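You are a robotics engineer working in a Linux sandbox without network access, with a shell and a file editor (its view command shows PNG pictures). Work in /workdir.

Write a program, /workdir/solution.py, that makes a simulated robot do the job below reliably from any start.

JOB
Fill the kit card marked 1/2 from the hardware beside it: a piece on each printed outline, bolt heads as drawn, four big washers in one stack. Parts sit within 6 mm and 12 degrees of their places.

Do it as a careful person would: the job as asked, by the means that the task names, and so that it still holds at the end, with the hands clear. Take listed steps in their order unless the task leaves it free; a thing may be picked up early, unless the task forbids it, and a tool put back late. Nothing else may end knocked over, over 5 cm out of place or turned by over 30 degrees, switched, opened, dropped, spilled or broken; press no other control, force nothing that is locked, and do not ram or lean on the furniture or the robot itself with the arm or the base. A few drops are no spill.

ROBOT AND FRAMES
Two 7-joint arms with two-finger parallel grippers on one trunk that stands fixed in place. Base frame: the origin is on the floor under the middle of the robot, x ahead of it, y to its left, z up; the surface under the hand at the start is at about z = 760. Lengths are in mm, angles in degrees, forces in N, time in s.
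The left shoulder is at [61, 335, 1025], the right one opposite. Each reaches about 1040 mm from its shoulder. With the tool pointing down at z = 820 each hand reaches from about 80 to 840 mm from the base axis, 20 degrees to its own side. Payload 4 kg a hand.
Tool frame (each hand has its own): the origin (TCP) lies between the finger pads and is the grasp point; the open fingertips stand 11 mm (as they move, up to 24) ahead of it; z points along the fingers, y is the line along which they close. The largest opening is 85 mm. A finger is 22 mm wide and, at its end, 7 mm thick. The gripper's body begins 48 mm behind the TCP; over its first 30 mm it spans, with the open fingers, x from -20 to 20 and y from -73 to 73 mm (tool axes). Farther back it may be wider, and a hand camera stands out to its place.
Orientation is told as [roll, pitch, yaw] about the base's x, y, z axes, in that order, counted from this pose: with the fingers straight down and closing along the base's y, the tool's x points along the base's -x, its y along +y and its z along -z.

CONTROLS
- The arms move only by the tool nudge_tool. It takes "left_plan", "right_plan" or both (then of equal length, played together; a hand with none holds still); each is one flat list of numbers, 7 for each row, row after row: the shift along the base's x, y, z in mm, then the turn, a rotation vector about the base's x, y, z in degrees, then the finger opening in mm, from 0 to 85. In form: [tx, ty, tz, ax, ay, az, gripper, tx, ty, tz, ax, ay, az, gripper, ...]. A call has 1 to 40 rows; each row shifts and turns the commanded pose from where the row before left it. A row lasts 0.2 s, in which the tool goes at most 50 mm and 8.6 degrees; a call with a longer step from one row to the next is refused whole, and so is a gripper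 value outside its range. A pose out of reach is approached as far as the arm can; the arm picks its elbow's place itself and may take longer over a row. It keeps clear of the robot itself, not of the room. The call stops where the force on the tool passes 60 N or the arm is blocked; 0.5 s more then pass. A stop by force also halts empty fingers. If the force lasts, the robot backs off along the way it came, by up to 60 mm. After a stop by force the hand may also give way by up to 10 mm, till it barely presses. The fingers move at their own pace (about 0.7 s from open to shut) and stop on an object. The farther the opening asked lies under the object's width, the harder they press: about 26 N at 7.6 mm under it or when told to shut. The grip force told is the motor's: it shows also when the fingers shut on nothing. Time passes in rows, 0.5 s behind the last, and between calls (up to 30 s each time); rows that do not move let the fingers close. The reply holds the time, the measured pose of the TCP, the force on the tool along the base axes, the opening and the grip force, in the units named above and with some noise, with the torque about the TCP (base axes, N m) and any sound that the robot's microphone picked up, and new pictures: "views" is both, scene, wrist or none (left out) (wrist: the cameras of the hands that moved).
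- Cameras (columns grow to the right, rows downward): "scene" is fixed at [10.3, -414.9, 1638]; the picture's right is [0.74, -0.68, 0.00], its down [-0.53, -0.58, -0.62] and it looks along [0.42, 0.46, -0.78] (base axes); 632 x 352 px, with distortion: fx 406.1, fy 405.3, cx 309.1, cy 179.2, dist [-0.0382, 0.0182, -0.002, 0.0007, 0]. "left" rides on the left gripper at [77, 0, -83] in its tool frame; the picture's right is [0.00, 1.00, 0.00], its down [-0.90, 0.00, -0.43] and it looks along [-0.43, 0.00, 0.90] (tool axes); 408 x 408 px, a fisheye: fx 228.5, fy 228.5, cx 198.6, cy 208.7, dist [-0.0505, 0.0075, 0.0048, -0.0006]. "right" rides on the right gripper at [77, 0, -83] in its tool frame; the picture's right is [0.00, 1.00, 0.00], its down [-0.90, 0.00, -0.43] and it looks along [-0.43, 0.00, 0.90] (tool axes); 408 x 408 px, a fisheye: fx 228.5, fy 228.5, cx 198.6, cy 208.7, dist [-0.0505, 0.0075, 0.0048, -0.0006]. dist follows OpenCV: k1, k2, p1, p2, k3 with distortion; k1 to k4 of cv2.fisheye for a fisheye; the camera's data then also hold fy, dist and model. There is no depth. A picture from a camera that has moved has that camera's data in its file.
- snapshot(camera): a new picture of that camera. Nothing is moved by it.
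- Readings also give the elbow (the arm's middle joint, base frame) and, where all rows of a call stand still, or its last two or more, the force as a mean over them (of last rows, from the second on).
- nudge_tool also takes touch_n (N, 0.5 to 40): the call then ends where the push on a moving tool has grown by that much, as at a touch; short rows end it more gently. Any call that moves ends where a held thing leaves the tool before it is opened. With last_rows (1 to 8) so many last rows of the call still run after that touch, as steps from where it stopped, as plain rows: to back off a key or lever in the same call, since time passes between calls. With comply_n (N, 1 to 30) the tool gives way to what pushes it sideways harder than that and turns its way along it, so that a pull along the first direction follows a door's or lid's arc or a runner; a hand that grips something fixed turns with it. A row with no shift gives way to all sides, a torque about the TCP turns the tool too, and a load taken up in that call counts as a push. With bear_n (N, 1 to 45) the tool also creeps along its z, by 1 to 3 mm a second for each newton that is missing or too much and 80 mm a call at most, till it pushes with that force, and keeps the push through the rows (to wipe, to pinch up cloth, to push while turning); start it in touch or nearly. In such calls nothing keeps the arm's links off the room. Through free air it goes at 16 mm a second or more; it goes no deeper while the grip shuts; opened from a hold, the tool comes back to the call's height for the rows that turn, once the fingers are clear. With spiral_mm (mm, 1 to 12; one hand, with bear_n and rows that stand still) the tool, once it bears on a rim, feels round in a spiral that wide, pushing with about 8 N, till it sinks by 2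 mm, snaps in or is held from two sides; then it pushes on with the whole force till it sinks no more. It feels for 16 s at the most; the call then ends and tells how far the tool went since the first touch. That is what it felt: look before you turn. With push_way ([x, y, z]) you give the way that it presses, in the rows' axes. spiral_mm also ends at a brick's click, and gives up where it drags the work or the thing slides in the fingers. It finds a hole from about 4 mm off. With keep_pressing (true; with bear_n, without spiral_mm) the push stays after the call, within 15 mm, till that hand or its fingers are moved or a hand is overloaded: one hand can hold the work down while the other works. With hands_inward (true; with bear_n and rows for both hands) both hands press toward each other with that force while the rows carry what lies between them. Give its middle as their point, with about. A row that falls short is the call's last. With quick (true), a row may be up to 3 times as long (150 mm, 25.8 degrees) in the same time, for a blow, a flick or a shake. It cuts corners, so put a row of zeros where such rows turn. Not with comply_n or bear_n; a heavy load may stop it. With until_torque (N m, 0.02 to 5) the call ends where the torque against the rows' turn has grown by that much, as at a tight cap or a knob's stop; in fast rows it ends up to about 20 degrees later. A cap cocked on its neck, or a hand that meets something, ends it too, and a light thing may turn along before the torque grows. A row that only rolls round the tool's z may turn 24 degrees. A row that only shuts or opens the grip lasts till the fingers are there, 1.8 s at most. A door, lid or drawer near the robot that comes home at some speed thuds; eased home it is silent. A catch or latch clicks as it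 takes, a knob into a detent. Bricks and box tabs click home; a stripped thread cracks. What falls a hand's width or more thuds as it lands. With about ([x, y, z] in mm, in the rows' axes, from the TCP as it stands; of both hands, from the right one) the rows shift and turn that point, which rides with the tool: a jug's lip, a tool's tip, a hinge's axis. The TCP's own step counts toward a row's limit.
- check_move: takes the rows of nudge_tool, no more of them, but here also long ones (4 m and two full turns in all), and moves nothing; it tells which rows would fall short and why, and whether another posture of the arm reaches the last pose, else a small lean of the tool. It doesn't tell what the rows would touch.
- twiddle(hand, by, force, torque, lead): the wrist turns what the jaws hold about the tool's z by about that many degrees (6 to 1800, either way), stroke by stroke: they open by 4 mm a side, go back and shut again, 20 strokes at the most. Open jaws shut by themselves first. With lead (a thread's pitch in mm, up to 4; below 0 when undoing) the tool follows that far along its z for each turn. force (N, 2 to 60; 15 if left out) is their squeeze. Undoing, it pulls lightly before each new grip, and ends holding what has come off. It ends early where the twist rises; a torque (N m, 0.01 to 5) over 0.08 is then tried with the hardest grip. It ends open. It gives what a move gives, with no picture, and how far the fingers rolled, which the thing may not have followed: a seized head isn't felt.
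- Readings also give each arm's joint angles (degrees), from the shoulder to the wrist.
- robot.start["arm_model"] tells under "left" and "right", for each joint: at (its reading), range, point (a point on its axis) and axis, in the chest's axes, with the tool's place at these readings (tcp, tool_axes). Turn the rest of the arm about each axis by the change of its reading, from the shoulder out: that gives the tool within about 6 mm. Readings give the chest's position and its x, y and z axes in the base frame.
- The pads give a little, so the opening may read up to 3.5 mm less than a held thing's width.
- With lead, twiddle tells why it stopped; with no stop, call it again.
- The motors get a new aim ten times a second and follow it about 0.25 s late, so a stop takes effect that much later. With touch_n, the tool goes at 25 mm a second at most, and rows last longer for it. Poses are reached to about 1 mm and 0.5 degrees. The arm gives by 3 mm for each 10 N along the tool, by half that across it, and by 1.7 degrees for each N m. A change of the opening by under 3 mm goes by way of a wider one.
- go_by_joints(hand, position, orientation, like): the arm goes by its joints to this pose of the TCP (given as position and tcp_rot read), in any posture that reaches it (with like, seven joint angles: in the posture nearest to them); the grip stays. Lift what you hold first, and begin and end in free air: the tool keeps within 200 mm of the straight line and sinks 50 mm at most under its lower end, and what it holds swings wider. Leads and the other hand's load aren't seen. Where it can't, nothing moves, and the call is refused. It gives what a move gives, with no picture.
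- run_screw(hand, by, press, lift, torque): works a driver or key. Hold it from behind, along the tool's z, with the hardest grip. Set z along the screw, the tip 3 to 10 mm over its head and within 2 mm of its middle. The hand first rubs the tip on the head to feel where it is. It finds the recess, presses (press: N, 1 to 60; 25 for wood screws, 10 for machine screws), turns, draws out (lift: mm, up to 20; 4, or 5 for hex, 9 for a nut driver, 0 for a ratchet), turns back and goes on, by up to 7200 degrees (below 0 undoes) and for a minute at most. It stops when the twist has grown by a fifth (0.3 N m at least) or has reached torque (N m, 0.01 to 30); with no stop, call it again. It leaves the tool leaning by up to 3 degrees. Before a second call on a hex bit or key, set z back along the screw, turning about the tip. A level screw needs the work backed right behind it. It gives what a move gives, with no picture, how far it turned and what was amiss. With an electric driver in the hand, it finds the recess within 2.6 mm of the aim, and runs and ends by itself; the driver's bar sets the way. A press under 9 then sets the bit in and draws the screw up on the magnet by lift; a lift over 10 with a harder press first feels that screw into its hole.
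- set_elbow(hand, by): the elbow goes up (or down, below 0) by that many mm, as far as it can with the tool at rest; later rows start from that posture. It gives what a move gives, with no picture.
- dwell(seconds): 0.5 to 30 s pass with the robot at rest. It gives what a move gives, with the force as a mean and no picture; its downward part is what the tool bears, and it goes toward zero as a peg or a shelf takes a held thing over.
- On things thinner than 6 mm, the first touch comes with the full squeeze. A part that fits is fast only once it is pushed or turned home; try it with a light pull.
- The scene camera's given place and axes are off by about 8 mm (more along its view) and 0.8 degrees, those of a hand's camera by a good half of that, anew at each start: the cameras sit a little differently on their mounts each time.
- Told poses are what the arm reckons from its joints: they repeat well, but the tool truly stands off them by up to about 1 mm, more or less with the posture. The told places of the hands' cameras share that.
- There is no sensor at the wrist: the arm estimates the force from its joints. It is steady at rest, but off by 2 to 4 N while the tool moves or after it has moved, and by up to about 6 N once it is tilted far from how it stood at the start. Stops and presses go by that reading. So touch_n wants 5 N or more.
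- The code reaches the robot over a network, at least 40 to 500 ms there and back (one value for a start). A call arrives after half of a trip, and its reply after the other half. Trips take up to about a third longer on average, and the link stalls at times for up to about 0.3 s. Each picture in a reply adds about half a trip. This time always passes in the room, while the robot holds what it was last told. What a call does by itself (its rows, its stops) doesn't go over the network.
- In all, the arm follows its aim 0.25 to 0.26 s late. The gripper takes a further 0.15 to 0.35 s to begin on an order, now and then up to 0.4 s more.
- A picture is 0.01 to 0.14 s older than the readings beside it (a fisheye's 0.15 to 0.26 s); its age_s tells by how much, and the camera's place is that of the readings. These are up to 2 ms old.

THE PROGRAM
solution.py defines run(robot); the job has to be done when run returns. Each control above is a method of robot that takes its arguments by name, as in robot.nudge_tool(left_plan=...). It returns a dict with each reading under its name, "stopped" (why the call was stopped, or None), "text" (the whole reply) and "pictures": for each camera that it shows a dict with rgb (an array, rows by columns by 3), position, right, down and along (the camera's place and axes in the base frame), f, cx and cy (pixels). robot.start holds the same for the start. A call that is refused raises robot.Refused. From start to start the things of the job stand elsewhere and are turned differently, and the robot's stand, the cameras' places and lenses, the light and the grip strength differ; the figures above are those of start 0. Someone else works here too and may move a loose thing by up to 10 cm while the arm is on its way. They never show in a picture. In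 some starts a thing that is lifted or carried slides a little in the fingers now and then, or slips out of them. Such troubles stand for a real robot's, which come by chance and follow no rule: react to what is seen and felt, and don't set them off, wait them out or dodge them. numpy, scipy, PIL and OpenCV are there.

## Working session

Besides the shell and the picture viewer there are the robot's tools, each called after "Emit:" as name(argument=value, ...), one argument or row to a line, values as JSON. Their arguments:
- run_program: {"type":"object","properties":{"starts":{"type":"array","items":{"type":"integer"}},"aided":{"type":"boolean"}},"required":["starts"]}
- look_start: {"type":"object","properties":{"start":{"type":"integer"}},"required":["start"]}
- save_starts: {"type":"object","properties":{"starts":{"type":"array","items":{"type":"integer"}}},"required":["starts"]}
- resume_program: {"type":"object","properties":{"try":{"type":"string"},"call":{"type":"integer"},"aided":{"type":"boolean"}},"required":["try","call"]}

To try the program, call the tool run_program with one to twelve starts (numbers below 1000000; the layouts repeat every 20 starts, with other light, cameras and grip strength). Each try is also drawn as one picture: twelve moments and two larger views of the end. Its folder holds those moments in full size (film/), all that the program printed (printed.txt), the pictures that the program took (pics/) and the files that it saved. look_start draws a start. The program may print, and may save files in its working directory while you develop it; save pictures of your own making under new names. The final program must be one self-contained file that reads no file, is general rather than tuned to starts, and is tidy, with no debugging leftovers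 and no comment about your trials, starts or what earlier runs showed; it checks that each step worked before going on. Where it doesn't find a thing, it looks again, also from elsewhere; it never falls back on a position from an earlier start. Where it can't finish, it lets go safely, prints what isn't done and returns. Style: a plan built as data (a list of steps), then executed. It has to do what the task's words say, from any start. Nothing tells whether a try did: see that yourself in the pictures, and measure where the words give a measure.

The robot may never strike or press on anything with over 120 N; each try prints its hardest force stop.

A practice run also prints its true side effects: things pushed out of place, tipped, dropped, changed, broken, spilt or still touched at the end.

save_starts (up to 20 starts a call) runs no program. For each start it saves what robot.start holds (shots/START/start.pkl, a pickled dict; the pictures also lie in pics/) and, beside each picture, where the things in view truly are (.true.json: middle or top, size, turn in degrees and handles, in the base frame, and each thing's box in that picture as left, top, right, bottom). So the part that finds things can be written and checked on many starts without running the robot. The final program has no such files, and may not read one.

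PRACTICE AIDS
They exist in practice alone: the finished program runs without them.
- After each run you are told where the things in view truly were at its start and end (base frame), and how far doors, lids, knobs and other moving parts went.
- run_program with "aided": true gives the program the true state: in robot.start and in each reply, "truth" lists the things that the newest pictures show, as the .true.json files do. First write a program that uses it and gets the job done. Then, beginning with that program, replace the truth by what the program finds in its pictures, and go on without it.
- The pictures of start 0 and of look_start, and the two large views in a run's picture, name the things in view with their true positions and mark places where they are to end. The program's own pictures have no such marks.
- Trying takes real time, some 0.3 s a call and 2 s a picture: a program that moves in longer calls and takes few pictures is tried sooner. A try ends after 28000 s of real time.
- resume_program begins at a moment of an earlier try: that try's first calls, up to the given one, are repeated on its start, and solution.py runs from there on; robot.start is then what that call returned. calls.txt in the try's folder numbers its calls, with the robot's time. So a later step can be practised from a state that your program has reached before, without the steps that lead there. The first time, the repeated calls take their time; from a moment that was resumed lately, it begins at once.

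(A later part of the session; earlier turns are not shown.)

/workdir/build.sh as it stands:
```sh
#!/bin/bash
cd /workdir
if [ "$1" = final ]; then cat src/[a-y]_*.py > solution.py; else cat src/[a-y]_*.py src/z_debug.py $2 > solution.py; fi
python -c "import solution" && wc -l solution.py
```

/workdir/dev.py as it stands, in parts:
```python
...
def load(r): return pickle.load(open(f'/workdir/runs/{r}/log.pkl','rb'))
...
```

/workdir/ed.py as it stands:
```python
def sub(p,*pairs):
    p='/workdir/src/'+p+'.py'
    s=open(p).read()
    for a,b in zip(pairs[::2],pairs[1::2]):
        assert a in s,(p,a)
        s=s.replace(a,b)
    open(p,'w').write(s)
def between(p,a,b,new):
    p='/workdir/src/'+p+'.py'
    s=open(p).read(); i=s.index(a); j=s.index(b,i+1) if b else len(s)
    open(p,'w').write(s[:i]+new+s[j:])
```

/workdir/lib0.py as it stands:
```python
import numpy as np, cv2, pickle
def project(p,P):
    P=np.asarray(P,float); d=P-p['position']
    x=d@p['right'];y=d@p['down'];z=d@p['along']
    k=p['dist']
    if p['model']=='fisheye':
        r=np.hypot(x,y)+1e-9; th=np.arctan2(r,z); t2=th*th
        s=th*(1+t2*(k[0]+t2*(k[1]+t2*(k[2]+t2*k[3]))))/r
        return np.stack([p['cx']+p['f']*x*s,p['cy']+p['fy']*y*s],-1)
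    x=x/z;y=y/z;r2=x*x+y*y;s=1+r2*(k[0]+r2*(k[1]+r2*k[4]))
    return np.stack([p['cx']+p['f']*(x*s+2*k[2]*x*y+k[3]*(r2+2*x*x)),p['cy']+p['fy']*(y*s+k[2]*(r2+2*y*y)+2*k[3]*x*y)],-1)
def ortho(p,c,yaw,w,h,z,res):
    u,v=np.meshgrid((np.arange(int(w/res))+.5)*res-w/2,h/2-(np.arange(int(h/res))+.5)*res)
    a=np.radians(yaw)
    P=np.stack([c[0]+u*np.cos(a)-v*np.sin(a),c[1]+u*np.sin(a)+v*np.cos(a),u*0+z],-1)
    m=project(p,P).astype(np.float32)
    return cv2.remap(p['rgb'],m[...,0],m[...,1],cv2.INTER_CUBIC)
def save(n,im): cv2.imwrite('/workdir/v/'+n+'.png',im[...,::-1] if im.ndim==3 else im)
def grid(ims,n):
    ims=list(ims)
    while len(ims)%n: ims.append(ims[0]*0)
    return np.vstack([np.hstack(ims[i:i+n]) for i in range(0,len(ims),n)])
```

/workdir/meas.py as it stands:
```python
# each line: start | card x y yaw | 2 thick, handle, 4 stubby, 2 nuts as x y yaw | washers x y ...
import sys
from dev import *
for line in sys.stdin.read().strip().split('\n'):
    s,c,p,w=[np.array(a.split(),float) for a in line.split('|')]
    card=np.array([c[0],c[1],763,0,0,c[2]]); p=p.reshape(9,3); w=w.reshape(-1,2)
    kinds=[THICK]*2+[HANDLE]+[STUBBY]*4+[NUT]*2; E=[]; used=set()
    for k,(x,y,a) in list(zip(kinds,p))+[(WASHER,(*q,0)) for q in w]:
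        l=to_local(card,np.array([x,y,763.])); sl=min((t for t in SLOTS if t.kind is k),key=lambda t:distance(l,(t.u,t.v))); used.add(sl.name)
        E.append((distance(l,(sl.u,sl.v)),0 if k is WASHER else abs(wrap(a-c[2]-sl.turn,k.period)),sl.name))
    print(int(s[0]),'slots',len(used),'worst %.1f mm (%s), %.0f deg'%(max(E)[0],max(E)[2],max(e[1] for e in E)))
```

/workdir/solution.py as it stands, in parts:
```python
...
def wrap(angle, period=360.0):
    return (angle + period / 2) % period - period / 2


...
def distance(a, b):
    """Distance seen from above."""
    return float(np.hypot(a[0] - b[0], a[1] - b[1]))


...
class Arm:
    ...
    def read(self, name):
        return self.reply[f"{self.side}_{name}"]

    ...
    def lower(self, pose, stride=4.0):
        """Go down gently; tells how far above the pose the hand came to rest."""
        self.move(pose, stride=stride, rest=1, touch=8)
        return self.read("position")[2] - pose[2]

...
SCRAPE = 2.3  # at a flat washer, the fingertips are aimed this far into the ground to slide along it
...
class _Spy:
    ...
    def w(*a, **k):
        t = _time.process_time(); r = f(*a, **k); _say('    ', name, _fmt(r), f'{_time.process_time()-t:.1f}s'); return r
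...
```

View /workdir/v/a.png

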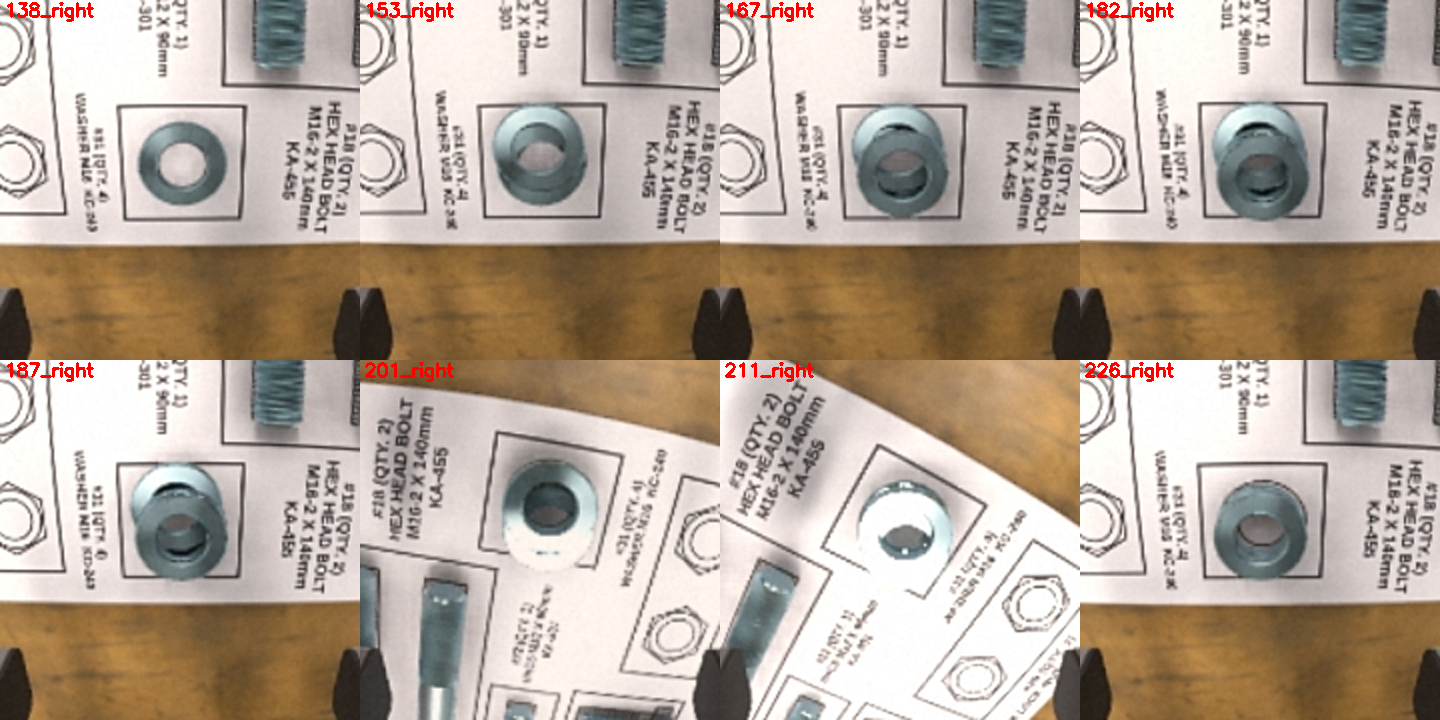

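```bash
cd /workdir; grep -n "ground_gap =\|raised =" src_bak*/f_plan.py | cut -c1-170; cat > t_rel.py <<'E'
from dev import *
import sys
R=[]
for d in sorted(sum([glob.glob(f'/workdir/runs/{a}*') for a in sys.argv[1:]],[])):
    if not os.path.exists(d+'/log.pkl') or 'washer released' in open(d+'/solution.py').read(): continue
    P=open(d+'/printed.txt').read()
    if 'INJECT off' in P: continue
    try: L=pickle.load(open(d+'/log.pkl','rb'))
    except Exception: continue
    if 'truth' not in L[0][1] or len(L[0])!=3: continue
    W=lambda r:[np.r_[w['centre'],w['yaw'],w.get('tilt',0)] for w in r.get('truth',[]) if w['name']=='big washer']
    for i,(t,r,_) in enumerate(L[:-3]):
        if t.endswith('transfer/let_go/set_fingers') and abs(L[i-1][1]['right_gripper_width']-30.2)<1:
            b=[k for k in (i-2,i-3) if L[k][1]['pictures']]; a=[k for k in range(i+1,min(i+8,len(L))) if L[k][1]['pictures']]
            if not b or not a: continue
            rb=L[b[0]][1]; p=np.array(L[i-1][1]['right_position']); held=[w for w in W(rb) if w[2]>790]
            if not held: continue
            h=held[0].copy(); h[:3]+=p-rb['right_position']; low=[w for w in W(rb) if w[2]<778 and distance(w,p)<15]
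            A=[w for w in W(L[a[0]][1]) if distance(w,p)<60]
            if len(A)<=len(low): continue
            top=max(A,key=lambda w:w[2]+0.2*distance(w,p)); R.append((d[14:],i,len(low),round(h[2]-764.2-3*len(low),1),round(distance(top,h),1),round(wrap(top[3]-h[3])),h[4],round(max([distance(w,h) for w in low],default=0),1)))
print(len(R))
for n in range(4):
    Q=np.array([r[3:6] for r in R if r[2]==n]); print(n,len(Q),'drop',np.percentile(Q[:,0],[0,50,100]),'shift',np.percentile(Q[:,1],[50,90,100]),'turn',np.percentile(abs(Q[:,2]),[50,90,100]))
Q=np.array([r[3:6] for r in R if r[2]>0])
for lo,hi in ((-9,0.5),(0.5,1.2),(1.2,1.8),(1.8,2.3),(2.3,2.8),(2.8,9)):
    q=Q[(Q[:,0]>=lo)&(Q[:,0]<hi)]
    if len(q): print(lo,hi,len(q),'shift',np.percentile(q[:,1],[50,90,100]),'turn',np.percentile(abs(q[:,2]),[50,90,100]))
for r in R:
    if r[4]>4: print(*r)
E
python t_rel.py 0
```

```text
src_bak1/f_plan.py:41:    ground_gap = -2.3 if on_ridge else 0.2 if is_washer(kind) else 1.2
src_bak1/f_plan.py:63:        raised = at_height(target, target[2] + max(0.6 - ground_gap, 0.2))
src_bak2/f_plan.py:53:    ground_gap = -2.3 if is_washer(kind) else 1.2  # at a flat washer, the fingertips press on the ground
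src_bak2/f_plan.py:54:    raised = at_height(target, target[2] + max(0.6 - ground_gap, 0.2))
src_bak3/f_plan.py:54:    ground_gap = -SCRAPE if is_washer(kind) else 1.2
src_bak3/f_plan.py:55:    raised = at_height(target, target[2] + max(0.6 - ground_gap, 0.2))Traceback (most recent call last):
  File "/workdir/t_rel.py", line 10, in <module>
    if 'truth' not in L[0][1] or len(L[0])!=3: continue
                      ~~~~^^^
KeyError: 1
```

```bash
cd /workdir; sed -i "s/if 'truth' not in L\[0\]\[1\] or len(L\[0\])!=3: continue/if not isinstance(L[0],tuple) or len(L[0])!=3 or 'truth' not in L[0][1]: continue/" t_rel.py; grep -h -o "INJECT [a-z]*" runs/*/printed.txt | sort | uniq -c; python t_rel.py 0
```

```text
     15 INJECT card
     49 INJECT drop
     44 INJECT offset
     19 INJECT part
198
0 46 drop [1.6 3.  9.2] shift [ 0.8  1.5 17. ] turn [0. 1. 4.]
1 50 drop [0.3 2.8 5.5] shift [0.8 1.5 3.1] turn [ 0.  1. 11.]
2 52 drop [0.4 3.2 7. ] shift [ 0.6  1.6 18.6] turn [ 0.  1. 73.]
3 50 drop [-0.1  3.  10.4] shift [0.6 1.1 6.7] turn [0. 1. 3.]
-9 0.5 4 shift [0.8 0.9 0.9] turn [0.  0.7 1. ]
0.5 1.2 1 shift [0.9 0.9 0.9] turn [0. 0. 0.]
1.2 1.8 3 shift [0.2 0.5 0.6] turn [1. 1. 1.]
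1.8 2.3 15 shift [ 0.6  1.5 18.6] turn [ 0.   2.6 73. ]
2.3 2.8 33 shift [0.5 1.1 3.1] turn [0. 1. 4.]
2.8 9 95 shift [0.7 1.5 2.8] turn [ 0.  1. 11.]
017_start48 300 3 10.4 6.7 -2 39.0 3.5
019_start50 161 0 5.7 17.0 4 1.0 0
031_start659231 131 2 2.2 18.6 -73 0.0 0.9
```

```bash
cd /workdir; PYTHONPATH=. python - <<'E'
from ed import sub
sub('g_job','''        count = round((arm.lower(probe, stride=2.5) - 2.5) / 3)
''','''        count = round((arm.lower(probe, stride=2.5) - SCRAPE + TOUCH_GIVE) / 3)
''','''PARK_X, PARK_Z =''','''TOUCH_GIVE = 0.7  # after a touch, the fingertips read this much lower than what they rest on
PARK_X, PARK_Z =''')
E
./build.sh final; cp solution.py final_v2.py; diff final_v1.py final_v2.py
```

```text
1366 solution.py
983a984
> TOUCH_GIVE = 0.7  # after a touch, the fingertips read this much lower than what they rest on
1276c1277
<         count = round((arm.lower(probe, stride=2.5) - 2.5) / 3)
---
>         count = round((arm.lower(probe, stride=2.5) - SCRAPE + TOUCH_GIVE) / 3)
```

Emit:
run_program(
  starts=[659231,310021,421151,532270,643386,754499],
)

```text
start 659231: the program ran to its end; ended at 550 s after 189 calls; force stops 0; side effects: none; picture: runs/032_start659231/film.png
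truly, at the start (base frame, mm): pivot hardware card middle [456.0, 38.0, 761.0], turned -84.0 degrees; thick pivot bolt middle [435.0, 225.0, 770.0], turned 3.0 degrees; thick pivot bolt middle [430.0, 285.0, 770.0], turned -2.0 degrees; handle bolt middle [457.0, 368.0, 768.0], turned 80.0 degrees; stubby bolt middle [362.0, -133.0, 768.0], turned -16.0 degrees; stubby bolt middle [393.0, -183.0, 768.0], turned 14.0 degrees; stubby bolt middle [374.0, -235.0, 768.0], turned -15.0 degrees; stubby bolt middle [452.0, -125.0, 768.0], turned 20.0 degrees; big lock nut middle [497.0, -377.0, 768.0], turned 155.0 degrees; big lock nut middle [443.0, -296.0, 768.0], turned 110.0 degrees; big washer middle [539.0, -154.0, 781.0], turned -83.0 degrees; big washer middle [545.0, -203.0, 781.0], turned -83.0 degrees; big washer middle [551.0, -253.0, 781.0], turned -83.0 degrees; big washer middle [557.0, -302.0, 781.0], turned -83.0 degrees; washer strip middle [548.0, -228.0, 770.0], turned -83.0 degrees; battery fan vanes middle [738.0, 342.0, 1025.0], turned to 0.0 degrees (shut 0.0, open 180.0)
truly, at the end (base frame, mm): pivot hardware card middle [457.0, 38.0, 761.0], turned -84.0 degrees; thick pivot bolt middle [518.0, 67.0, 773.0], turned -85.0 degrees; thick pivot bolt middle [483.0, 64.0, 773.0], turned -84.0 degrees; handle bolt middle [444.0, 86.0, 770.0], turned -85.0 degrees; stubby bolt middle [398.0, 96.0, 770.0], turned 6.0 degrees; stubby bolt middle [399.0, 67.0, 770.0], turned 6.0 degrees; stubby bolt middle [403.0, 39.0, 770.0], turned 6.0 degrees; stubby bolt middle [395.0, 124.0, 770.0], turned 5.0 degrees; big lock nut middle [403.0, -53.0, 771.0], turned 155.0 degrees; big lock nut middle [401.0, -11.0, 771.0], turned 95.0 degrees; big washer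 middle [464.0, -49.0, 764.0], turned -85.0 degrees; big washer middle [464.0, -49.0, 767.0], turned -83.0 degrees; big washer middle [464.0, -49.0, 770.0], turned -84.0 degrees; big washer middle [464.0, -49.0, 773.0], turned -79.0 degrees; washer strip middle [548.0, -228.0, 770.0], turned -83.0 degrees; battery fan vanes middle [738.0, 342.0, 1025.0], turned to 0.0 degrees (shut 0.0, open 180.0)
truly, parts that move: battery fan vanes turns from 0 (shut) to 180 (open) degrees: 0 at the start, 0 to 0 on the way, 0 at the end; battery fan speed dial turns from 0 (shut) to 120 (open) degrees: 0 at the start, 0 to 0 on the way, 0 at the end
The card is filled.

start 310021: the program ran to its end; ended at 642 s after 198 calls; force stops 0; side effects: none; picture: runs/032_start310021/film.png
truly, at the start (base frame, mm): pivot hardware card middle [427.0, -96.0, 761.0], turned 98.0 degrees; thick pivot bolt middle [435.0, 75.0, 770.0], turned 3.0 degrees; thick pivot bolt middle [399.0, 173.0, 770.0], turned 19.0 degrees; handle bolt middle [382.0, 296.0, 768.0], turned 171.0 degrees; stubby bolt middle [355.0, -287.0, 768.0], turned -11.0 degrees; stubby bolt middle [365.0, -339.0, 768.0], turned 17.0 degrees; stubby bolt middle [368.0, -392.0, 768.0], turned 16.0 degrees; stubby bolt middle [454.0, -327.0, 768.0], turned 13.0 degrees; big lock nut middle [484.0, -459.0, 768.0], turned -91.0 degrees; big lock nut middle [426.0, -379.0, 768.0], turned 19.0 degrees; big washer middle [545.0, -316.0, 781.0], turned -89.0 degrees; big washer middle [546.0, -366.0, 781.0], turned -89.0 degrees; big washer middle [547.0, -416.0, 781.0], turned -89.0 degrees; big washer middle [548.0, -466.0, 781.0], turned -89.0 degrees; washer strip middle [546.0, -391.0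, 770.0], turned -89.0 degrees; reject bin middle [690.0, 25.0, 805.0], turned 90.0 degrees
truly, at the end (base frame, mm): pivot hardware card middle [427.0, -96.0, 761.0], turned 98.0 degrees; thick pivot bolt middle [401.0, -123.0, 773.0], turned 98.0 degrees; thick pivot bolt middle [366.0, -128.0, 773.0], turned 98.0 degrees; handle bolt middle [440.0, -145.0, 770.0], turned 95.0 degrees; stubby bolt middle [481.0, -94.0, 770.0], turned -172.0 degrees; stubby bolt middle [490.0, -151.0, 770.0], turned -172.0 degrees; stubby bolt middle [492.0, -179.0, 770.0], turned -172.0 degrees; stubby bolt middle [484.0, -121.0, 770.0], turned -172.0 degrees; big lock nut middle [482.0, -44.0, 771.0], turned -82.0 degrees; big lock nut middle [476.0, -3.0, 771.0], turned 39.0 degrees; big washer middle [416.0, -9.0, 764.0], turned -80.0 degrees; big washer middle [416.0, -9.0, 767.0], turned -80.0 degrees; big washer middle [416.0, -9.0, 770.0], turned -79.0 degrees; big washer middle [416.0, -9.0, 773.0], turned -79.0 degrees; washer strip middle [546.0, -391.0, 770.0], turned -89.0 degrees; battery fan vanes middle [739.0, 192.0, 1025.0], turned to 0.0 degrees (shut 0.0, open 180.0)
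truly, parts that move: battery fan vanes turns from 0 (shut) to 180 (open) degrees: 0 at the start, 0 to 0 on the way, 0 at the end
stubby bolt 1: the stubby bolt is no longer where it was seen; looking again
The card is filled.

start 421151: the program ran to its end; ended at 504 s after 189 calls; force stops 0; side effects: none; picture: runs/032_start421151/film.png
truly, at the start (base frame, mm): pivot hardware card middle [456.0, 38.0, 761.0], turned -84.0 degrees; thick pivot bolt middle [435.0, 225.0, 770.0], turned 3.0 degrees; thick pivot bolt middle [430.0, 285.0, 770.0], turned -2.0 degrees; handle bolt middle [457.0, 368.0, 768.0], turned 80.0 degrees; stubby bolt middle [362.0, -133.0, 768.0], turned -16.0 degrees; stubby bolt middle [393.0, -183.0, 768.0], turned 14.0 degrees; stubby bolt middle [374.0, -235.0, 768.0], turned -15.0 degrees; stubby bolt middle [452.0, -125.0, 768.0], turned 20.0 degrees; big lock nut middle [497.0, -377.0, 768.0], turned 155.0 degrees; big lock nut middle [443.0, -296.0, 768.0], turned 110.0 degrees; big washer middle [539.0, -154.0, 781.0], turned -83.0 degrees; big washer middle [545.0, -203.0, 781.0], turned -83.0 degrees; big washer middle [551.0, -253.0, 781.0], turned -83.0 degrees; big washer middle [557.0, -302.0, 781.0], turned -83.0 degrees; battery fan vanes middle [738.0, 342.0, 1025.0], turned to 0.0 degrees (shut 0.0, open 180.0); reject bin middle [690.0, 175.0, 805.0], turned 90.0 degrees
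truly, at the end (base frame, mm): pivot hardware card middle [456.0, 37.0, 761.0], turned -85.0 degrees; thick pivot bolt middle [517.0, 67.0, 773.0], turned -85.0 degrees; thick pivot bolt middle [483.0, 65.0, 773.0], turned -85.0 degrees; handle bolt middle [444.0, 89.0, 770.0], turned -84.0 degrees; stubby bolt middle [395.0, 96.0, 770.0], turned 5.0 degrees; stubby bolt middle [399.0, 66.0, 770.0], turned 5.0 degrees; stubby bolt middle [402.0, 37.0, 770.0], turned 5.0 degrees; stubby bolt middle [394.0, 124.0, 770.0], turned 5.0 degrees; big lock nut middle [403.0, -54.0, 771.0], turned 156.0 degrees; big lock nut middle [399.0, -12.0, 771.0], turned 96.0 degrees; big washer middle [463.0, -49.0, 764.0], turned -85.0 degrees; big washer middle [463.0, -49.0, 767.0], turned -85.0 degrees; big washer middle [463.0, -49.0, 770.0], turned -85.0 degrees; big washer middle [463.0, -49.0, 773.0], turned -85.0 degrees; washer strip middle [548.0, -228.0, 770.0], turned -83.0 degrees; battery fan vanes middle [738.0, 342.0, 1025.0], turned to 0.0 degrees (shut 0.0, open 180.0)
truly, parts that move: battery fan vanes turns from 0 (shut) to 180 (open) degrees: 0 at the start, 0 to 0 on the way, 0 at the end; battery fan speed dial turns from 0 (shut) to 120 (open) degrees: 0 at the start, 0 to 0 on the way, 0 at the end
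The card is filled.

start 532270: the program ran to its end; ended at 481 s after 189 calls; force stops 0; side effects: none; picture: runs/032_start532270/film.png
truly, at the start (base frame, mm): pivot hardware card middle [506.0, 4.0, 761.0], turned -96.0 degrees; thick pivot bolt middle [485.0, 175.0, 770.0], turned 3.0 degrees; thick pivot bolt middle [544.0, 293.0, 770.0], turned -89.0 degrees; handle bolt middle [443.0, 229.0, 768.0], turned 175.0 degrees; stubby bolt middle [432.0, -173.0, 768.0], turned -4.0 degrees; stubby bolt middle [416.0, -243.0, 768.0], turned 3.0 degrees; stubby bolt middle [479.0, -311.0, 768.0], turned 24.0 degrees; stubby bolt middle [498.0, -197.0, 768.0], turned 1.0 degrees; big lock nut middle [499.0, -436.0, 768.0], turned -34.0 degrees; big lock nut middle [498.0, -259.0, 768.0], turned -125.0 degrees; big washer middle [599.0, -202.0, 781.0], turned -85.0 degrees; big washer middle [603.0, -251.0, 781.0], turned -85.0 degrees; big washer middle [607.0, -301.0, 781.0], turned -85.0 degrees; big washer middle [612.0, -351.0, 781.0], turned -85.0 degrees; washer strip middle [605.0, -276.0, 770.0], turned -85.0 degrees; thin long bolt middle [751.0, -490.0, 780.0], turned -42.0 degrees
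truly, at the end (base frame, mm): pivot hardware card middle [506.0, 4.0, 761.0], turned -96.0 degrees; thick pivot bolt middle [572.0, 23.0, 773.0], turned -96.0 degrees; thick pivot bolt middle [537.0, 25.0, 773.0], turned -96.0 degrees; handle bolt middle [504.0, 55.0, 770.0], turned -96.0 degrees; stubby bolt middle [462.0, 101.0, 770.0], turned -6.0 degrees; stubby bolt middle [456.0, 44.0, 770.0], turned -6.0 degrees; stubby bolt middle [452.0, 16.0, 770.0], turned -6.0 degrees; stubby bolt middle [458.0, 74.0, 770.0], turned -6.0 degrees; big lock nut middle [437.0, -75.0, 771.0], turned -36.0 degrees; big lock nut middle [440.0, -32.0, 771.0], turned -96.0 degrees; big washer middle [496.0, -83.0, 764.0], turned -96.0 degrees; big washer middle [496.0, -83.0, 767.0], turned -96.0 degrees; big washer middle [496.0, -83.0, 770.0], turned -96.0 degrees; big washer middle [496.0, -83.0, 773.0], turned -96.0 degrees; washer strip middle [605.0, -276.0, 770.0], turned -85.0 degrees; battery fan vanes middle [789.0, 292.0, 1025.0], turned to 0.0 degrees (shut 0.0, open 180.0)
truly, parts that move: battery fan speed dial turns from 0 (shut) to 120 (open) degrees: 0 at the start, 0 to 0 on the way, 0 at the end; battery fan vanes turns from 0 (shut) to 180 (open) degrees: 0 at the start, 0 to 0 on the way, 0 at the end
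The card is filled.

start 643386: the program ran to its end; ended at 477 s after 189 calls; force stops 0; side effects: none; picture: runs/032_start643386/film.png
truly, at the start (base frame, mm): pivot hardware card middle [352.0, 105.0, 761.0], turned -85.0 degrees; thick pivot bolt middle [335.0, 275.0, 770.0], turned 3.0 degrees; thick pivot bolt middle [330.0, 335.0, 770.0], turned -2.0 degrees; handle bolt middle [323.0, 504.0, 768.0], turned 168.0 degrees; stubby bolt middle [281.0, -83.0, 768.0], turned -8.0 degrees; stubby bolt middle [316.0, -137.0, 768.0], turned 17.0 degrees; stubby bolt middle [346.0, -246.0, 768.0], turned -34.0 degrees; stubby bolt middle [362.0, -68.0, 768.0], turned 29.0 degrees; big lock nut middle [426.0, -290.0, 768.0], turned -26.0 degrees; big lock nut middle [207.0, -152.0, 768.0], turned 147.0 degrees; big washer middle [465.0, -74.0, 781.0], turned -101.0 degrees; big washer middle [456.0, -123.0, 781.0], turned -101.0 degrees; big washer middle [447.0, -172.0, 781.0], turned -101.0 degrees; big washer middle [437.0, -221.0, 781.0], turned -101.0 degrees; battery fan vanes middle [638.0, 392.0, 1025.0], turned to 0.0 degrees (shut 0.0, open 180.0); reject bin middle [590.0, 225.0, 805.0], turned 90.0 degrees
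truly, at the end (base frame, mm): pivot hardware card middle [352.0, 105.0, 761.0], turned -85.0 degrees; thick pivot bolt middle [413.0, 134.0, 773.0], turned -85.0 degrees; thick pivot bolt middle [379.0, 131.0, 773.0], turned -85.0 degrees; handle bolt middle [341.0, 155.0, 770.0], turned -85.0 degrees; stubby bolt middle [293.0, 165.0, 770.0], turned 5.0 degrees; stubby bolt middle [295.0, 135.0, 770.0], turned 4.0 degrees; stubby bolt middle [297.0, 106.0, 770.0], turned 4.0 degrees; stubby bolt middle [291.0, 193.0, 770.0], turned 5.0 degrees; big lock nut middle [297.0, 14.0, 771.0], turned -26.0 degrees; big lock nut middle [294.0, 57.0, 771.0], turned 155.0 degrees; big washer middle [358.0, 19.0, 764.0], turned -108.0 degrees; big washer middle [358.0, 20.0, 767.0], turned -108.0 degrees; big washer middle [358.0, 20.0, 770.0], turned -109.0 degrees; big washer middle [358.0, 21.0, 773.0], turned -109.0 degrees; battery fan vanes middle [638.0, 392.0, 1025.0], turned to 0.0 degrees (shut 0.0, open 180.0); washer strip middle [451.0, -148.0, 770.0], turned -101.0 degrees
truly, parts that move: battery fan vanes turns from 0 (shut) to 180 (open) degrees: 0 at the start, 0 to 0 on the way, 0 at the end
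The card is filled.

start 754499: the program ran to its end; ended at 538 s after 198 calls; force stops 0; side effects: none; picture: runs/032_start754499/film.png
truly, at the start (base frame, mm): pivot hardware card middle [473.0, -13.0, 761.0], turned -90.0 degrees; thick pivot bolt middle [430.0, 162.0, 770.0], turned -166.0 degrees; thick pivot bolt middle [480.0, 235.0, 770.0], turned -2.0 degrees; handle bolt middle [421.0, 360.0, 768.0], turned -119.0 degrees; stubby bolt middle [407.0, -170.0, 768.0], turned 0.0 degrees; stubby bolt middle [498.0, -278.0, 768.0], turned 35.0 degrees; stubby bolt middle [427.0, -249.0, 768.0], turned 5.0 degrees; stubby bolt middle [496.0, -204.0, 768.0], turned 6.0 degrees; big lock nut middle [434.0, -372.0, 768.0], turned -160.0 degrees; big lock nut middle [420.0, -323.0, 768.0], turned -32.0 degrees; big washer middle [580.0, -211.0, 781.0], turned -92.0 degrees; big washer middle [578.0, -261.0, 781.0], turned -92.0 degrees; big washer middle [575.0, -311.0, 781.0], turned -92.0 degrees; big washer middle [573.0, -361.0, 781.0], turned -92.0 degrees; washer strip middle [577.0, -286.0, 770.0], turned -92.0 degrees; small washer middle [665.0, 4.0, 765.0], turned 145.0 degrees
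truly, at the end (base frame, mm): pivot hardware card middle [473.0, -12.0, 761.0], turned -90.0 degrees; thick pivot bolt middle [537.0, 12.0, 773.0], turned -90.0 degrees; thick pivot bolt middle [501.0, 11.0, 773.0], turned -90.0 degrees; handle bolt middle [464.0, 39.0, 770.0], turned -90.0 degrees; stubby bolt middle [419.0, -8.0, 770.0], turned 0.0 degrees; stubby bolt middle [418.0, 21.0, 770.0], turned 0.0 degrees; stubby bolt middle [419.0, 48.0, 770.0], turned 0.0 degrees; stubby bolt middle [420.0, 80.0, 770.0], turned 0.0 degrees; big lock nut middle [413.0, -97.0, 771.0], turned -150.0 degrees; big lock nut middle [412.0, -57.0, 771.0], turned -29.0 degrees; big washer middle [472.0, -101.0, 764.0], turned -90.0 degrees; big washer middle [472.0, -101.0, 767.0], turned -90.0 degrees; big washer middle [472.0, -101.0, 773.0], turned -90.0 degrees; washer strip middle [577.0, -286.0, 770.0], turned -92.0 degrees; battery fan vanes middle [789.0, 292.0, 1025.0], turned to 0.0 degrees (shut 0.0, open 180.0); battery fan middle [762.0, 324.0, 959.0], turned 40.0 degrees
truly, parts that move: battery fan vanes turns from 0 (shut) to 180 (open) degrees: 0 at the start, 0 to 0 on the way, 0 at the end
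stubby bolt 1: the stubby bolt is no longer where it was seen; looking again
The card is filled.
```

Emit:
run_program(
  starts=[865505,976628,187743,298854,409977],
)

```text
start 865505: the program ran to its end; ended at 559 s after 201 calls; force stops 0; side effects: none; picture: runs/033_start865505/film.png
truly, at the start (base frame, mm): pivot hardware card middle [561.0, 22.0, 761.0], turned -93.0 degrees; thick pivot bolt middle [535.0, 225.0, 770.0], turned 3.0 degrees; thick pivot bolt middle [530.0, 285.0, 770.0], turned -2.0 degrees; handle bolt middle [511.0, 397.0, 768.0], turned 123.0 degrees; stubby bolt middle [450.0, -136.0, 768.0], turned -2.0 degrees; stubby bolt middle [456.0, -191.0, 768.0], turned 5.0 degrees; stubby bolt middle [461.0, -282.0, 768.0], turned 9.0 degrees; stubby bolt middle [536.0, -165.0, 768.0], turned 21.0 degrees; big lock nut middle [569.0, -227.0, 768.0], turned 132.0 degrees; big lock nut middle [494.0, -348.0, 768.0], turned -25.0 degrees; big washer middle [635.0, -158.0, 781.0], turned -83.0 degrees; big washer middle [641.0, -208.0, 781.0], turned -83.0 degrees; big washer middle [647.0, -257.0, 781.0], turned -83.0 degrees; big washer middle [652.0, -307.0, 781.0], turned -83.0 degrees; washer strip middle [644.0, -232.0, 770.0], turned -83.0 degrees; reject bin middle [790.0, 175.0, 805.0], turned 90.0 degrees
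truly, at the end (base frame, mm): pivot hardware card middle [562.0, 22.0, 761.0], turned -93.0 degrees; thick pivot bolt middle [625.0, 42.0, 773.0], turned -93.0 degrees; thick pivot bolt middle [592.0, 44.0, 773.0], turned -94.0 degrees; handle bolt middle [558.0, 70.0, 770.0], turned -94.0 degrees; stubby bolt middle [512.0, 89.0, 770.0], turned -3.0 degrees; stubby bolt middle [509.0, 60.0, 770.0], turned -3.0 degrees; stubby bolt middle [508.0, 31.0, 770.0], turned -4.0 degrees; stubby bolt middle [515.0, 118.0, 770.0], turned -4.0 degrees; big lock nut middle [498.0, -17.0, 771.0], turned 147.0 degrees; big lock nut middle [495.0, -60.0, 771.0], turned -34.0 degrees; big washer middle [555.0, -65.0, 764.0], turned -92.0 degrees; big washer middle [555.0, -65.0, 767.0], turned -92.0 degrees; big washer middle [555.0, -65.0, 770.0], turned -92.0 degrees; big washer middle [555.0, -65.0, 773.0], turned -92.0 degrees; washer strip middle [644.0, -232.0, 770.0], turned -83.0 degrees
truly, parts that move: battery fan vanes turns from 0 (shut) to 180 (open) degrees: 0 at the start, 0 to 0 on the way, 0 at the end
lock nut 1: the part is not on its outline; looking again
The card is filled.

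start 976628: the program ran to its end; ended at 515 s after 189 calls; force stops 0; side effects: none; picture: runs/033_start976628/film.png
truly, at the start (base frame, mm): pivot hardware card middle [340.0, 9.0, 761.0], turned -94.0 degrees; thick pivot bolt middle [335.0, 175.0, 770.0], turned 3.0 degrees; thick pivot bolt middle [330.0, 235.0, 770.0], turned -2.0 degrees; handle bolt middle [301.0, 347.0, 768.0], turned 40.0 degrees; stubby bolt middle [284.0, -175.0, 768.0], turned 11.0 degrees; stubby bolt middle [242.0, -242.0, 768.0], turned 14.0 degrees; stubby bolt middle [379.0, -336.0, 768.0], turned 25.0 degrees; stubby bolt middle [357.0, -200.0, 768.0], turned 0.0 degrees; big lock nut middle [433.0, -424.0, 768.0], turned -148.0 degrees; big lock nut middle [367.0, -259.0, 768.0], turned -62.0 degrees; big washer middle [454.0, -192.0, 781.0], turned -93.0 degrees; big washer middle [452.0, -242.0, 781.0], turned -93.0 degrees; big washer middle [450.0, -292.0, 781.0], turned -93.0 degrees; big washer middle [448.0, -342.0, 781.0], turned -93.0 degrees; thin long bolt middle [643.0, -471.0, 815.0], turned 109.0 degrees; thin long bolt middle [645.0, -425.0, 798.0], turned 136.0 degrees
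truly, at the end (base frame, mm): pivot hardware card middle [341.0, 9.0, 761.0], turned -94.0 degrees; thick pivot bolt middle [406.0, 26.0, 773.0], turned -95.0 degrees; thick pivot bolt middle [370.0, 29.0, 773.0], turned -94.0 degrees; handle bolt middle [335.0, 58.0, 770.0], turned -94.0 degrees; stubby bolt middle [295.0, 104.0, 770.0], turned -4.0 degrees; stubby bolt middle [289.0, 45.0, 770.0], turned -4.0 degrees; stubby bolt middle [287.0, 17.0, 770.0], turned -4.0 degrees; stubby bolt middle [291.0, 77.0, 770.0], turned -5.0 degrees; big lock nut middle [273.0, -73.0, 771.0], turned -155.0 degrees; big lock nut middle [277.0, -31.0, 771.0], turned -35.0 degrees; big washer middle [333.0, -79.0, 764.0], turned -94.0 degrees; big washer middle [333.0, -79.0, 767.0], turned -94.0 degrees; big washer middle [333.0, -79.0, 773.0], turned -94.0 degrees; battery fan vanes middle [639.0, 292.0, 1025.0], turned to 0.0 degrees (shut 0.0, open 180.0); washer strip middle [451.0, -267.0, 770.0], turned -93.0 degrees; battery fan middle [612.0, 324.0, 959.0], turned 40.0 degrees
truly, parts that move: battery fan vanes turns from 0 (shut) to 180 (open) degrees: 0 at the start, 0 to 0 on the way, 0 at the end
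The card is filled.

start 187743: the program ran to its end; ended at 505 s after 191 calls; force stops 0; side effects: none; picture: runs/033_start187743/film.png
truly, at the start (base frame, mm): pivot hardware card middle [508.0, -18.0, 761.0], turned -92.0 degrees; thick pivot bolt middle [481.0, 176.0, 770.0], turned -19.0 degrees; thick pivot bolt middle [497.0, 252.0, 770.0], turned -179.0 degrees; handle bolt middle [523.0, 306.0, 768.0], turned 6.0 degrees; stubby bolt middle [412.0, -185.0, 768.0], turned -6.0 degrees; stubby bolt middle [428.0, -235.0, 768.0], turned 6.0 degrees; stubby bolt middle [502.0, -332.0, 768.0], turned -17.0 degrees; stubby bolt middle [493.0, -185.0, 768.0], turned 51.0 degrees; big lock nut middle [528.0, -245.0, 768.0], turned -50.0 degrees; big lock nut middle [380.0, -339.0, 768.0], turned -87.0 degrees; big washer middle [585.0, -222.0, 781.0], turned -87.0 degrees; big washer middle [588.0, -272.0, 781.0], turned -87.0 degrees; big washer middle [590.0, -322.0, 781.0], turned -87.0 degrees; big washer middle [592.0, -371.0, 781.0], turned -87.0 degrees; washer strip middle [589.0, -297.0, 770.0], turned -87.0 degrees; battery fan vanes middle [789.0, 292.0, 1025.0], turned to 0.0 degrees (shut 0.0, open 180.0)
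truly, at the end (base frame, mm): pivot hardware card middle [508.0, -17.0, 761.0], turned -92.0 degrees; thick pivot bolt middle [571.0, 2.0, 773.0], turned -92.0 degrees; thick pivot bolt middle [536.0, 6.0, 773.0], turned -92.0 degrees; handle bolt middle [499.0, 33.0, 770.0], turned -92.0 degrees; stubby bolt middle [457.0, 47.0, 770.0], turned -3.0 degrees; stubby bolt middle [457.0, 20.0, 770.0], turned -2.0 degrees; stubby bolt middle [454.0, -11.0, 770.0], turned -2.0 degrees; stubby bolt middle [458.0, 77.0, 770.0], turned -4.0 degrees; big lock nut middle [444.0, -59.0, 771.0], turned -32.0 degrees; big lock nut middle [443.0, -100.0, 771.0], turned -92.0 degrees; big washer middle [502.0, -107.0, 764.0], turned -81.0 degrees; big washer middle [502.0, -107.0, 767.0], turned -91.0 degrees; big washer middle [502.0, -107.0, 770.0], turned -91.0 degrees; big washer middle [502.0, -107.0, 773.0], turned -91.0 degrees; washer strip middle [589.0, -297.0, 770.0], turned -87.0 degrees; battery fan vanes middle [789.0, 292.0, 1025.0], turned to 0.0 degrees (shut 0.0, open 180.0)
truly, parts that move: battery fan vanes turns from 0 (shut) to 180 (open) degrees: 0 at the start, 0 to 0 on the way, 0 at the end
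The card is filled.

start 298854: the program ran to its end; ended at 476 s after 189 calls; force stops 0; side effects: none; picture: runs/033_start298854/film.png
truly, at the start (base frame, mm): pivot hardware card middle [443.0, -46.0, 761.0], turned -98.0 degrees; thick pivot bolt middle [435.0, 125.0, 770.0], turned 3.0 degrees; thick pivot bolt middle [502.0, 249.0, 770.0], turned 96.0 degrees; handle bolt middle [392.0, 280.0, 768.0], turned -162.0 degrees; stubby bolt middle [370.0, -229.0, 768.0], turned -3.0 degrees; stubby bolt middle [367.0, -294.0, 768.0], turned 9.0 degrees; stubby bolt middle [448.0, -298.0, 768.0], turned -21.0 degrees; stubby bolt middle [458.0, -225.0, 768.0], turned 29.0 degrees; big lock nut middle [406.0, -443.0, 768.0], turned -111.0 degrees; big lock nut middle [411.0, -387.0, 768.0], turned -68.0 degrees; big washer middle [564.0, -234.0, 781.0], turned -99.0 degrees; big washer middle [556.0, -283.0, 781.0], turned -99.0 degrees; big washer middle [548.0, -332.0, 781.0], turned -99.0 degrees; big washer middle [540.0, -382.0, 781.0], turned -99.0 degrees; washer strip middle [552.0, -308.0, 770.0], turned -99.0 degrees; battery fan vanes middle [739.0, 242.0, 1025.0], turned to 0.0 degrees (shut 0.0, open 180.0)
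truly, at the end (base frame, mm): pivot hardware card middle [443.0, -45.0, 761.0], turned -98.0 degrees; thick pivot bolt middle [508.0, -31.0, 773.0], turned -98.0 degrees; thick pivot bolt middle [472.0, -25.0, 773.0], turned -98.0 degrees; handle bolt middle [440.0, 6.0, 770.0], turned -98.0 degrees; stubby bolt middle [399.0, 24.0, 770.0], turned -8.0 degrees; stubby bolt middle [390.0, -32.0, 770.0], turned -8.0 degrees; stubby bolt middle [394.0, -4.0, 770.0], turned -7.0 degrees; stubby bolt middle [403.0, 54.0, 770.0], turned -8.0 degrees; big lock nut middle [369.0, -123.0, 771.0], turned -98.0 degrees; big lock nut middle [375.0, -80.0, 771.0], turned -37.0 degrees; big washer middle [428.0, -132.0, 764.0], turned -99.0 degrees; big washer middle [428.0, -132.0, 767.0], turned -99.0 degrees; big washer middle [428.0, -133.0, 770.0], turned -98.0 degrees; big washer middle [428.0, -132.0, 773.0], turned -96.0 degrees; washer strip middle [552.0, -308.0, 770.0], turned -99.0 degrees; battery fan vanes middle [739.0, 242.0, 1025.0], turned to 0.0 degrees (shut 0.0, open 180.0)
truly, parts that move: battery fan vanes turns from 0 (shut) to 180 (open) degrees: 0 at the start, 0 to 0 on the way, 0 at the end; battery fan speed dial turns from 0 (shut) to 120 (open) degrees: 0 at the start, 0 to 0 on the way, 0 at the end
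The card is filled.

start 409977: the program ran to its end; ended at 497 s after 189 calls; force stops 0; side effects: none; picture: runs/033_start409977/film.png
truly, at the start (base frame, mm): pivot hardware card middle [403.0, -94.0, 761.0], turned -93.0 degrees; thick pivot bolt middle [385.0, 75.0, 770.0], turned 3.0 degrees; thick pivot bolt middle [351.0, 180.0, 770.0], turned 149.0 degrees; handle bolt middle [395.0, 284.0, 768.0], turned -152.0 degrees; stubby bolt middle [326.0, -283.0, 768.0], turned -10.0 degrees; stubby bolt middle [335.0, -328.0, 768.0], turned -8.0 degrees; stubby bolt middle [422.0, -403.0, 768.0], turned -19.0 degrees; stubby bolt middle [419.0, -280.0, 768.0], turned 17.0 degrees; big lock nut middle [442.0, -340.0, 768.0], turned 169.0 degrees; big lock nut middle [344.0, -462.0, 768.0], turned 127.0 degrees; big washer middle [499.0, -277.0, 781.0], turned -91.0 degrees; big washer middle [498.0, -327.0, 781.0], turned -91.0 degrees; big washer middle [497.0, -377.0, 781.0], turned -91.0 degrees; big washer middle [496.0, -427.0, 781.0], turned -91.0 degrees; battery fan vanes middle [689.0, 192.0, 1025.0], turned to 0.0 degrees (shut 0.0, open 180.0); reject bin middle [640.0, 25.0, 805.0], turned 90.0 degrees
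truly, at the end (base frame, mm): pivot hardware card middle [403.0, -94.0, 761.0], turned -93.0 degrees; thick pivot bolt middle [467.0, -75.0, 773.0], turned -93.0 degrees; thick pivot bolt middle [432.0, -71.0, 773.0], turned -93.0 degrees; handle bolt middle [397.0, -43.0, 770.0], turned -93.0 degrees; stubby bolt middle [354.0, -29.0, 770.0], turned -3.0 degrees; stubby bolt middle [351.0, -56.0, 770.0], turned -3.0 degrees; stubby bolt middle [350.0, -86.0, 770.0], turned -3.0 degrees; stubby bolt middle [355.0, 1.0, 770.0], turned -4.0 degrees; big lock nut middle [339.0, -134.0, 771.0], turned 146.0 degrees; big lock nut middle [336.0, -176.0, 771.0], turned 147.0 degrees; big washer middle [397.0, -181.0, 764.0], turned -93.0 degrees; big washer middle [397.0, -181.0, 767.0], turned -93.0 degrees; big washer middle [397.0, -181.0, 770.0], turned -93.0 degrees; big washer middle [397.0, -181.0, 773.0], turned -93.0 degrees; washer strip middle [498.0, -352.0, 770.0], turned -91.0 degrees; battery fan middle [662.0, 224.0, 959.0], turned 40.0 degrees
truly, parts that move: battery fan vanes turns from 0 (shut) to 180 (open) degrees: 0 at the start, 0 to 0 on the way, 0 at the end
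The card is filled.
```

```bash
cd /workdir; python meas.py <<'E'
659231|457 38 -84|518 67 -85 483 64 -84 444 86 -85 398 96 6 399 67 6 403 39 6 395 124 5 403 -53 155 401 -11 95|464 -49
310021|427 -96 98|401 -123 98 366 -128 98 440 -145 95 481 -94 -172 490 -151 -172 492 -179 -172 484 -121 -172 482 -44 -82 476 -3 39|416 -9
421151|456 37 -85|517 67 -85 483 65 -85 444 89 -84 395 96 5 399 66 5 402 37 5 394 124 5 403 -54 156 399 -12 96|463 -49
532270|506 4 -96|572 23 -96 537 25 -96 504 55 -96 462 101 -6 456 44 -6 452 16 -6 458 74 -6 437 -75 -36 440 -32 -96|496 -83
643386|352 105 -85|413 134 -85 379 131 -85 341 155 -85 293 165 5 295 135 4 297 106 4 291 193 5 297 14 -26 294 57 155|358 19 358 21
754499|473 -12 -90|537 12 -90 501 11 -90 464 39 -90 419 -8 0 418 21 0 419 48 0 420 80 0 413 -97 -150 412 -57 -29|472 -101
865505|562 22 -93|625 42 -93 592 44 -94 558 70 -94 512 89 -3 509 60 -3 508 31 -4 515 118 -4 498 -17 147 495 -60 -34|555 -65
976628|341 9 -94|406 26 -95 370 29 -94 335 58 -94 295 104 -4 289 45 -4 287 17 -4 291 77 -5 273 -73 -155 277 -31 -35|333 -79
187743|508 -17 -92|571 2 -92 536 6 -92 499 33 -92 457 47 -3 457 20 -2 454 -11 -2 458 77 -4 444 -59 -32 443 -100 -92|502 -107
298854|443 -45 -98|508 -31 -98 472 -25 -98 440 6 -98 399 24 -8 390 -32 -8 394 -4 -7 403 54 -8 369 -123 -98 375 -80 -37|428 -132 428 -133
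409977|403 -94 -93|467 -75 -93 432 -71 -93 397 -43 -93 354 -29 -3 351 -56 -3 350 -86 -3 355 1 -4 339 -134 146 336 -176 147|397 -181
E
python - <<'E'
from dev import *
import json
for r in ('032_start310021','032_start754499','033_start865505'):
    F=sorted(glob.glob(f'/workdir/runs/{r}/pics/*right.png'))[1:]
    F=F[5:19] if r[2]=='2' else F[-22:]
    print(r,[(f[-13:-10],*np.round(json.load(open(f[:-4]+'.json'))['position']).astype(int).tolist()) for f in F])
print(json.load(open(F[0][:-4]+'.json')))
E
```

```text
659231 slots 10 worst 1.9 mm (handle bolt), 1 deg
310021 slots 10 worst 2.5 mm (stubby bolt 3), 3 deg
421151 slots 10 worst 1.9 mm (handle bolt), 1 deg
532270 slots 10 worst 1.9 mm (thick bolt 1), 0 deg
643386 slots 10 worst 2.9 mm (washer stack), 1 deg
754499 slots 10 worst 4.0 mm (stubby bolt 2), 1 deg
865505 slots 10 worst 3.6 mm (handle bolt), 1 deg
976628 slots 10 worst 2.9 mm (handle bolt), 1 deg
187743 slots 10 worst 3.3 mm (washer stack), 2 deg
298854 slots 10 worst 3.1 mm (thick bolt 2), 1 deg
409977 slots 10 worst 2.3 mm (stubby bolt 2), 1 deg
032_start310021 [('077', 493, -296, 1012), ('078', 492, -456, 1012), ('079', 273, -314, 1012), ('081', 424, -358, 943), ('087', 464, 72, 909), ('092', 472, 19, 942), ('093', 484, -437, 942), ('099', 471, 31, 908), ('104', 479, -22, 942), ('105', 333, -282, 942), ('111', 556, -84, 908), ('116', 503, -90, 942), ('117', 543, -294, 942), ('123', 406, 67, 908)]
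032_start754499 [('099', 541, -213, 1012), ('100', 540, -373, 1012), ('102', 319, -231, 1012), ('103', 516, -202, 942), ('109', 497, 79, 909), ('114', 440, 79, 942), ('115', 447, -249, 942), ('121', 498, 49, 908), ('125', 440, 50, 942), ('126', 510, -298, 942), ('132', 418, -56, 908), ('137', 419, -1, 942), ('138', 578, -235, 942), ('143', 472, -178, 908)]
033_start865505 [('176', 650, -285, 942), ('181', 559, 12, 908), ('186', 558, -10, 908), ('201', 558, -10, 907), ('205', 558, -208, 941), ('211', 434, 25, 909), ('215', 478, -6, 942), ('216', 629, -206, 1012), ('217', 628, -396, 1012), ('218', 408, -360, 992), ('219', 408, -149, 992), ('221', 588, -48, 966), ('222', 624, 21, 957), ('223', 588, 92, 967), ('224', 549, 22, 977), ('225', 500, -368, 942), ('231', 490, -136, 907), ('235', 493, -81, 942), ('236', 589, -48, 967), ('237', 624, 21, 957), ('238', 588, 91, 967), ('239', 549, 21, 977)]
{'position': [650.0, -285.0, 941.8], 'right': [0.9931, 0.1167, -0.0027], 'down': [0.1068, -0.8985, 0.4258], 'along': [0.0472, -0.4232, -0.9049], 'f': 228.5, 'cx': 198.6, 'cy': 208.7, 'fy': 228.5, 'dist': [-0.0505, 0.0075, 0.0048, -0.0006], 'model': 'fisheye', 'age_s': 0.166}
```

```bash
cd /workdir; python - <<'E'
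from dev import *
import json
ims=[]
for r in ('032_start310021','032_start754499','033_start865505'):
    F=sorted(glob.glob(f'/workdir/runs/{r}/pics/*right.png'))[1:]
    P=[np.array(json.load(open(f[:-4]+'.json'))['position']) for f in F]
    k=[i for i in range(9,len(F)) if P[i][2]>1005][0]
    for i in (k-1,k+8):
        print(r,F[i][-13:],P[i])
        im=cv2.resize(np.ascontiguousarray(cv2.imread(F[i])[...,::-1]),None,fx=1.25,fy=1.25); cv2.putText(im,r[9:]+' '+F[i][-13:-10],(150,24),0,0.7,(255,0,0),2); ims.append(im)
save('a',mosaic(ims[0::2]+ims[1::2],3))
E
```

```text
032_start310021 214_right.png [ 497.2 -191.5  942. ]
032_start310021 224_right.png [ 374.7 -412.1  942.7]Traceback (most recent call last):
  File "<stdin>", line 7, in <module>
IndexError: list index out of range
```

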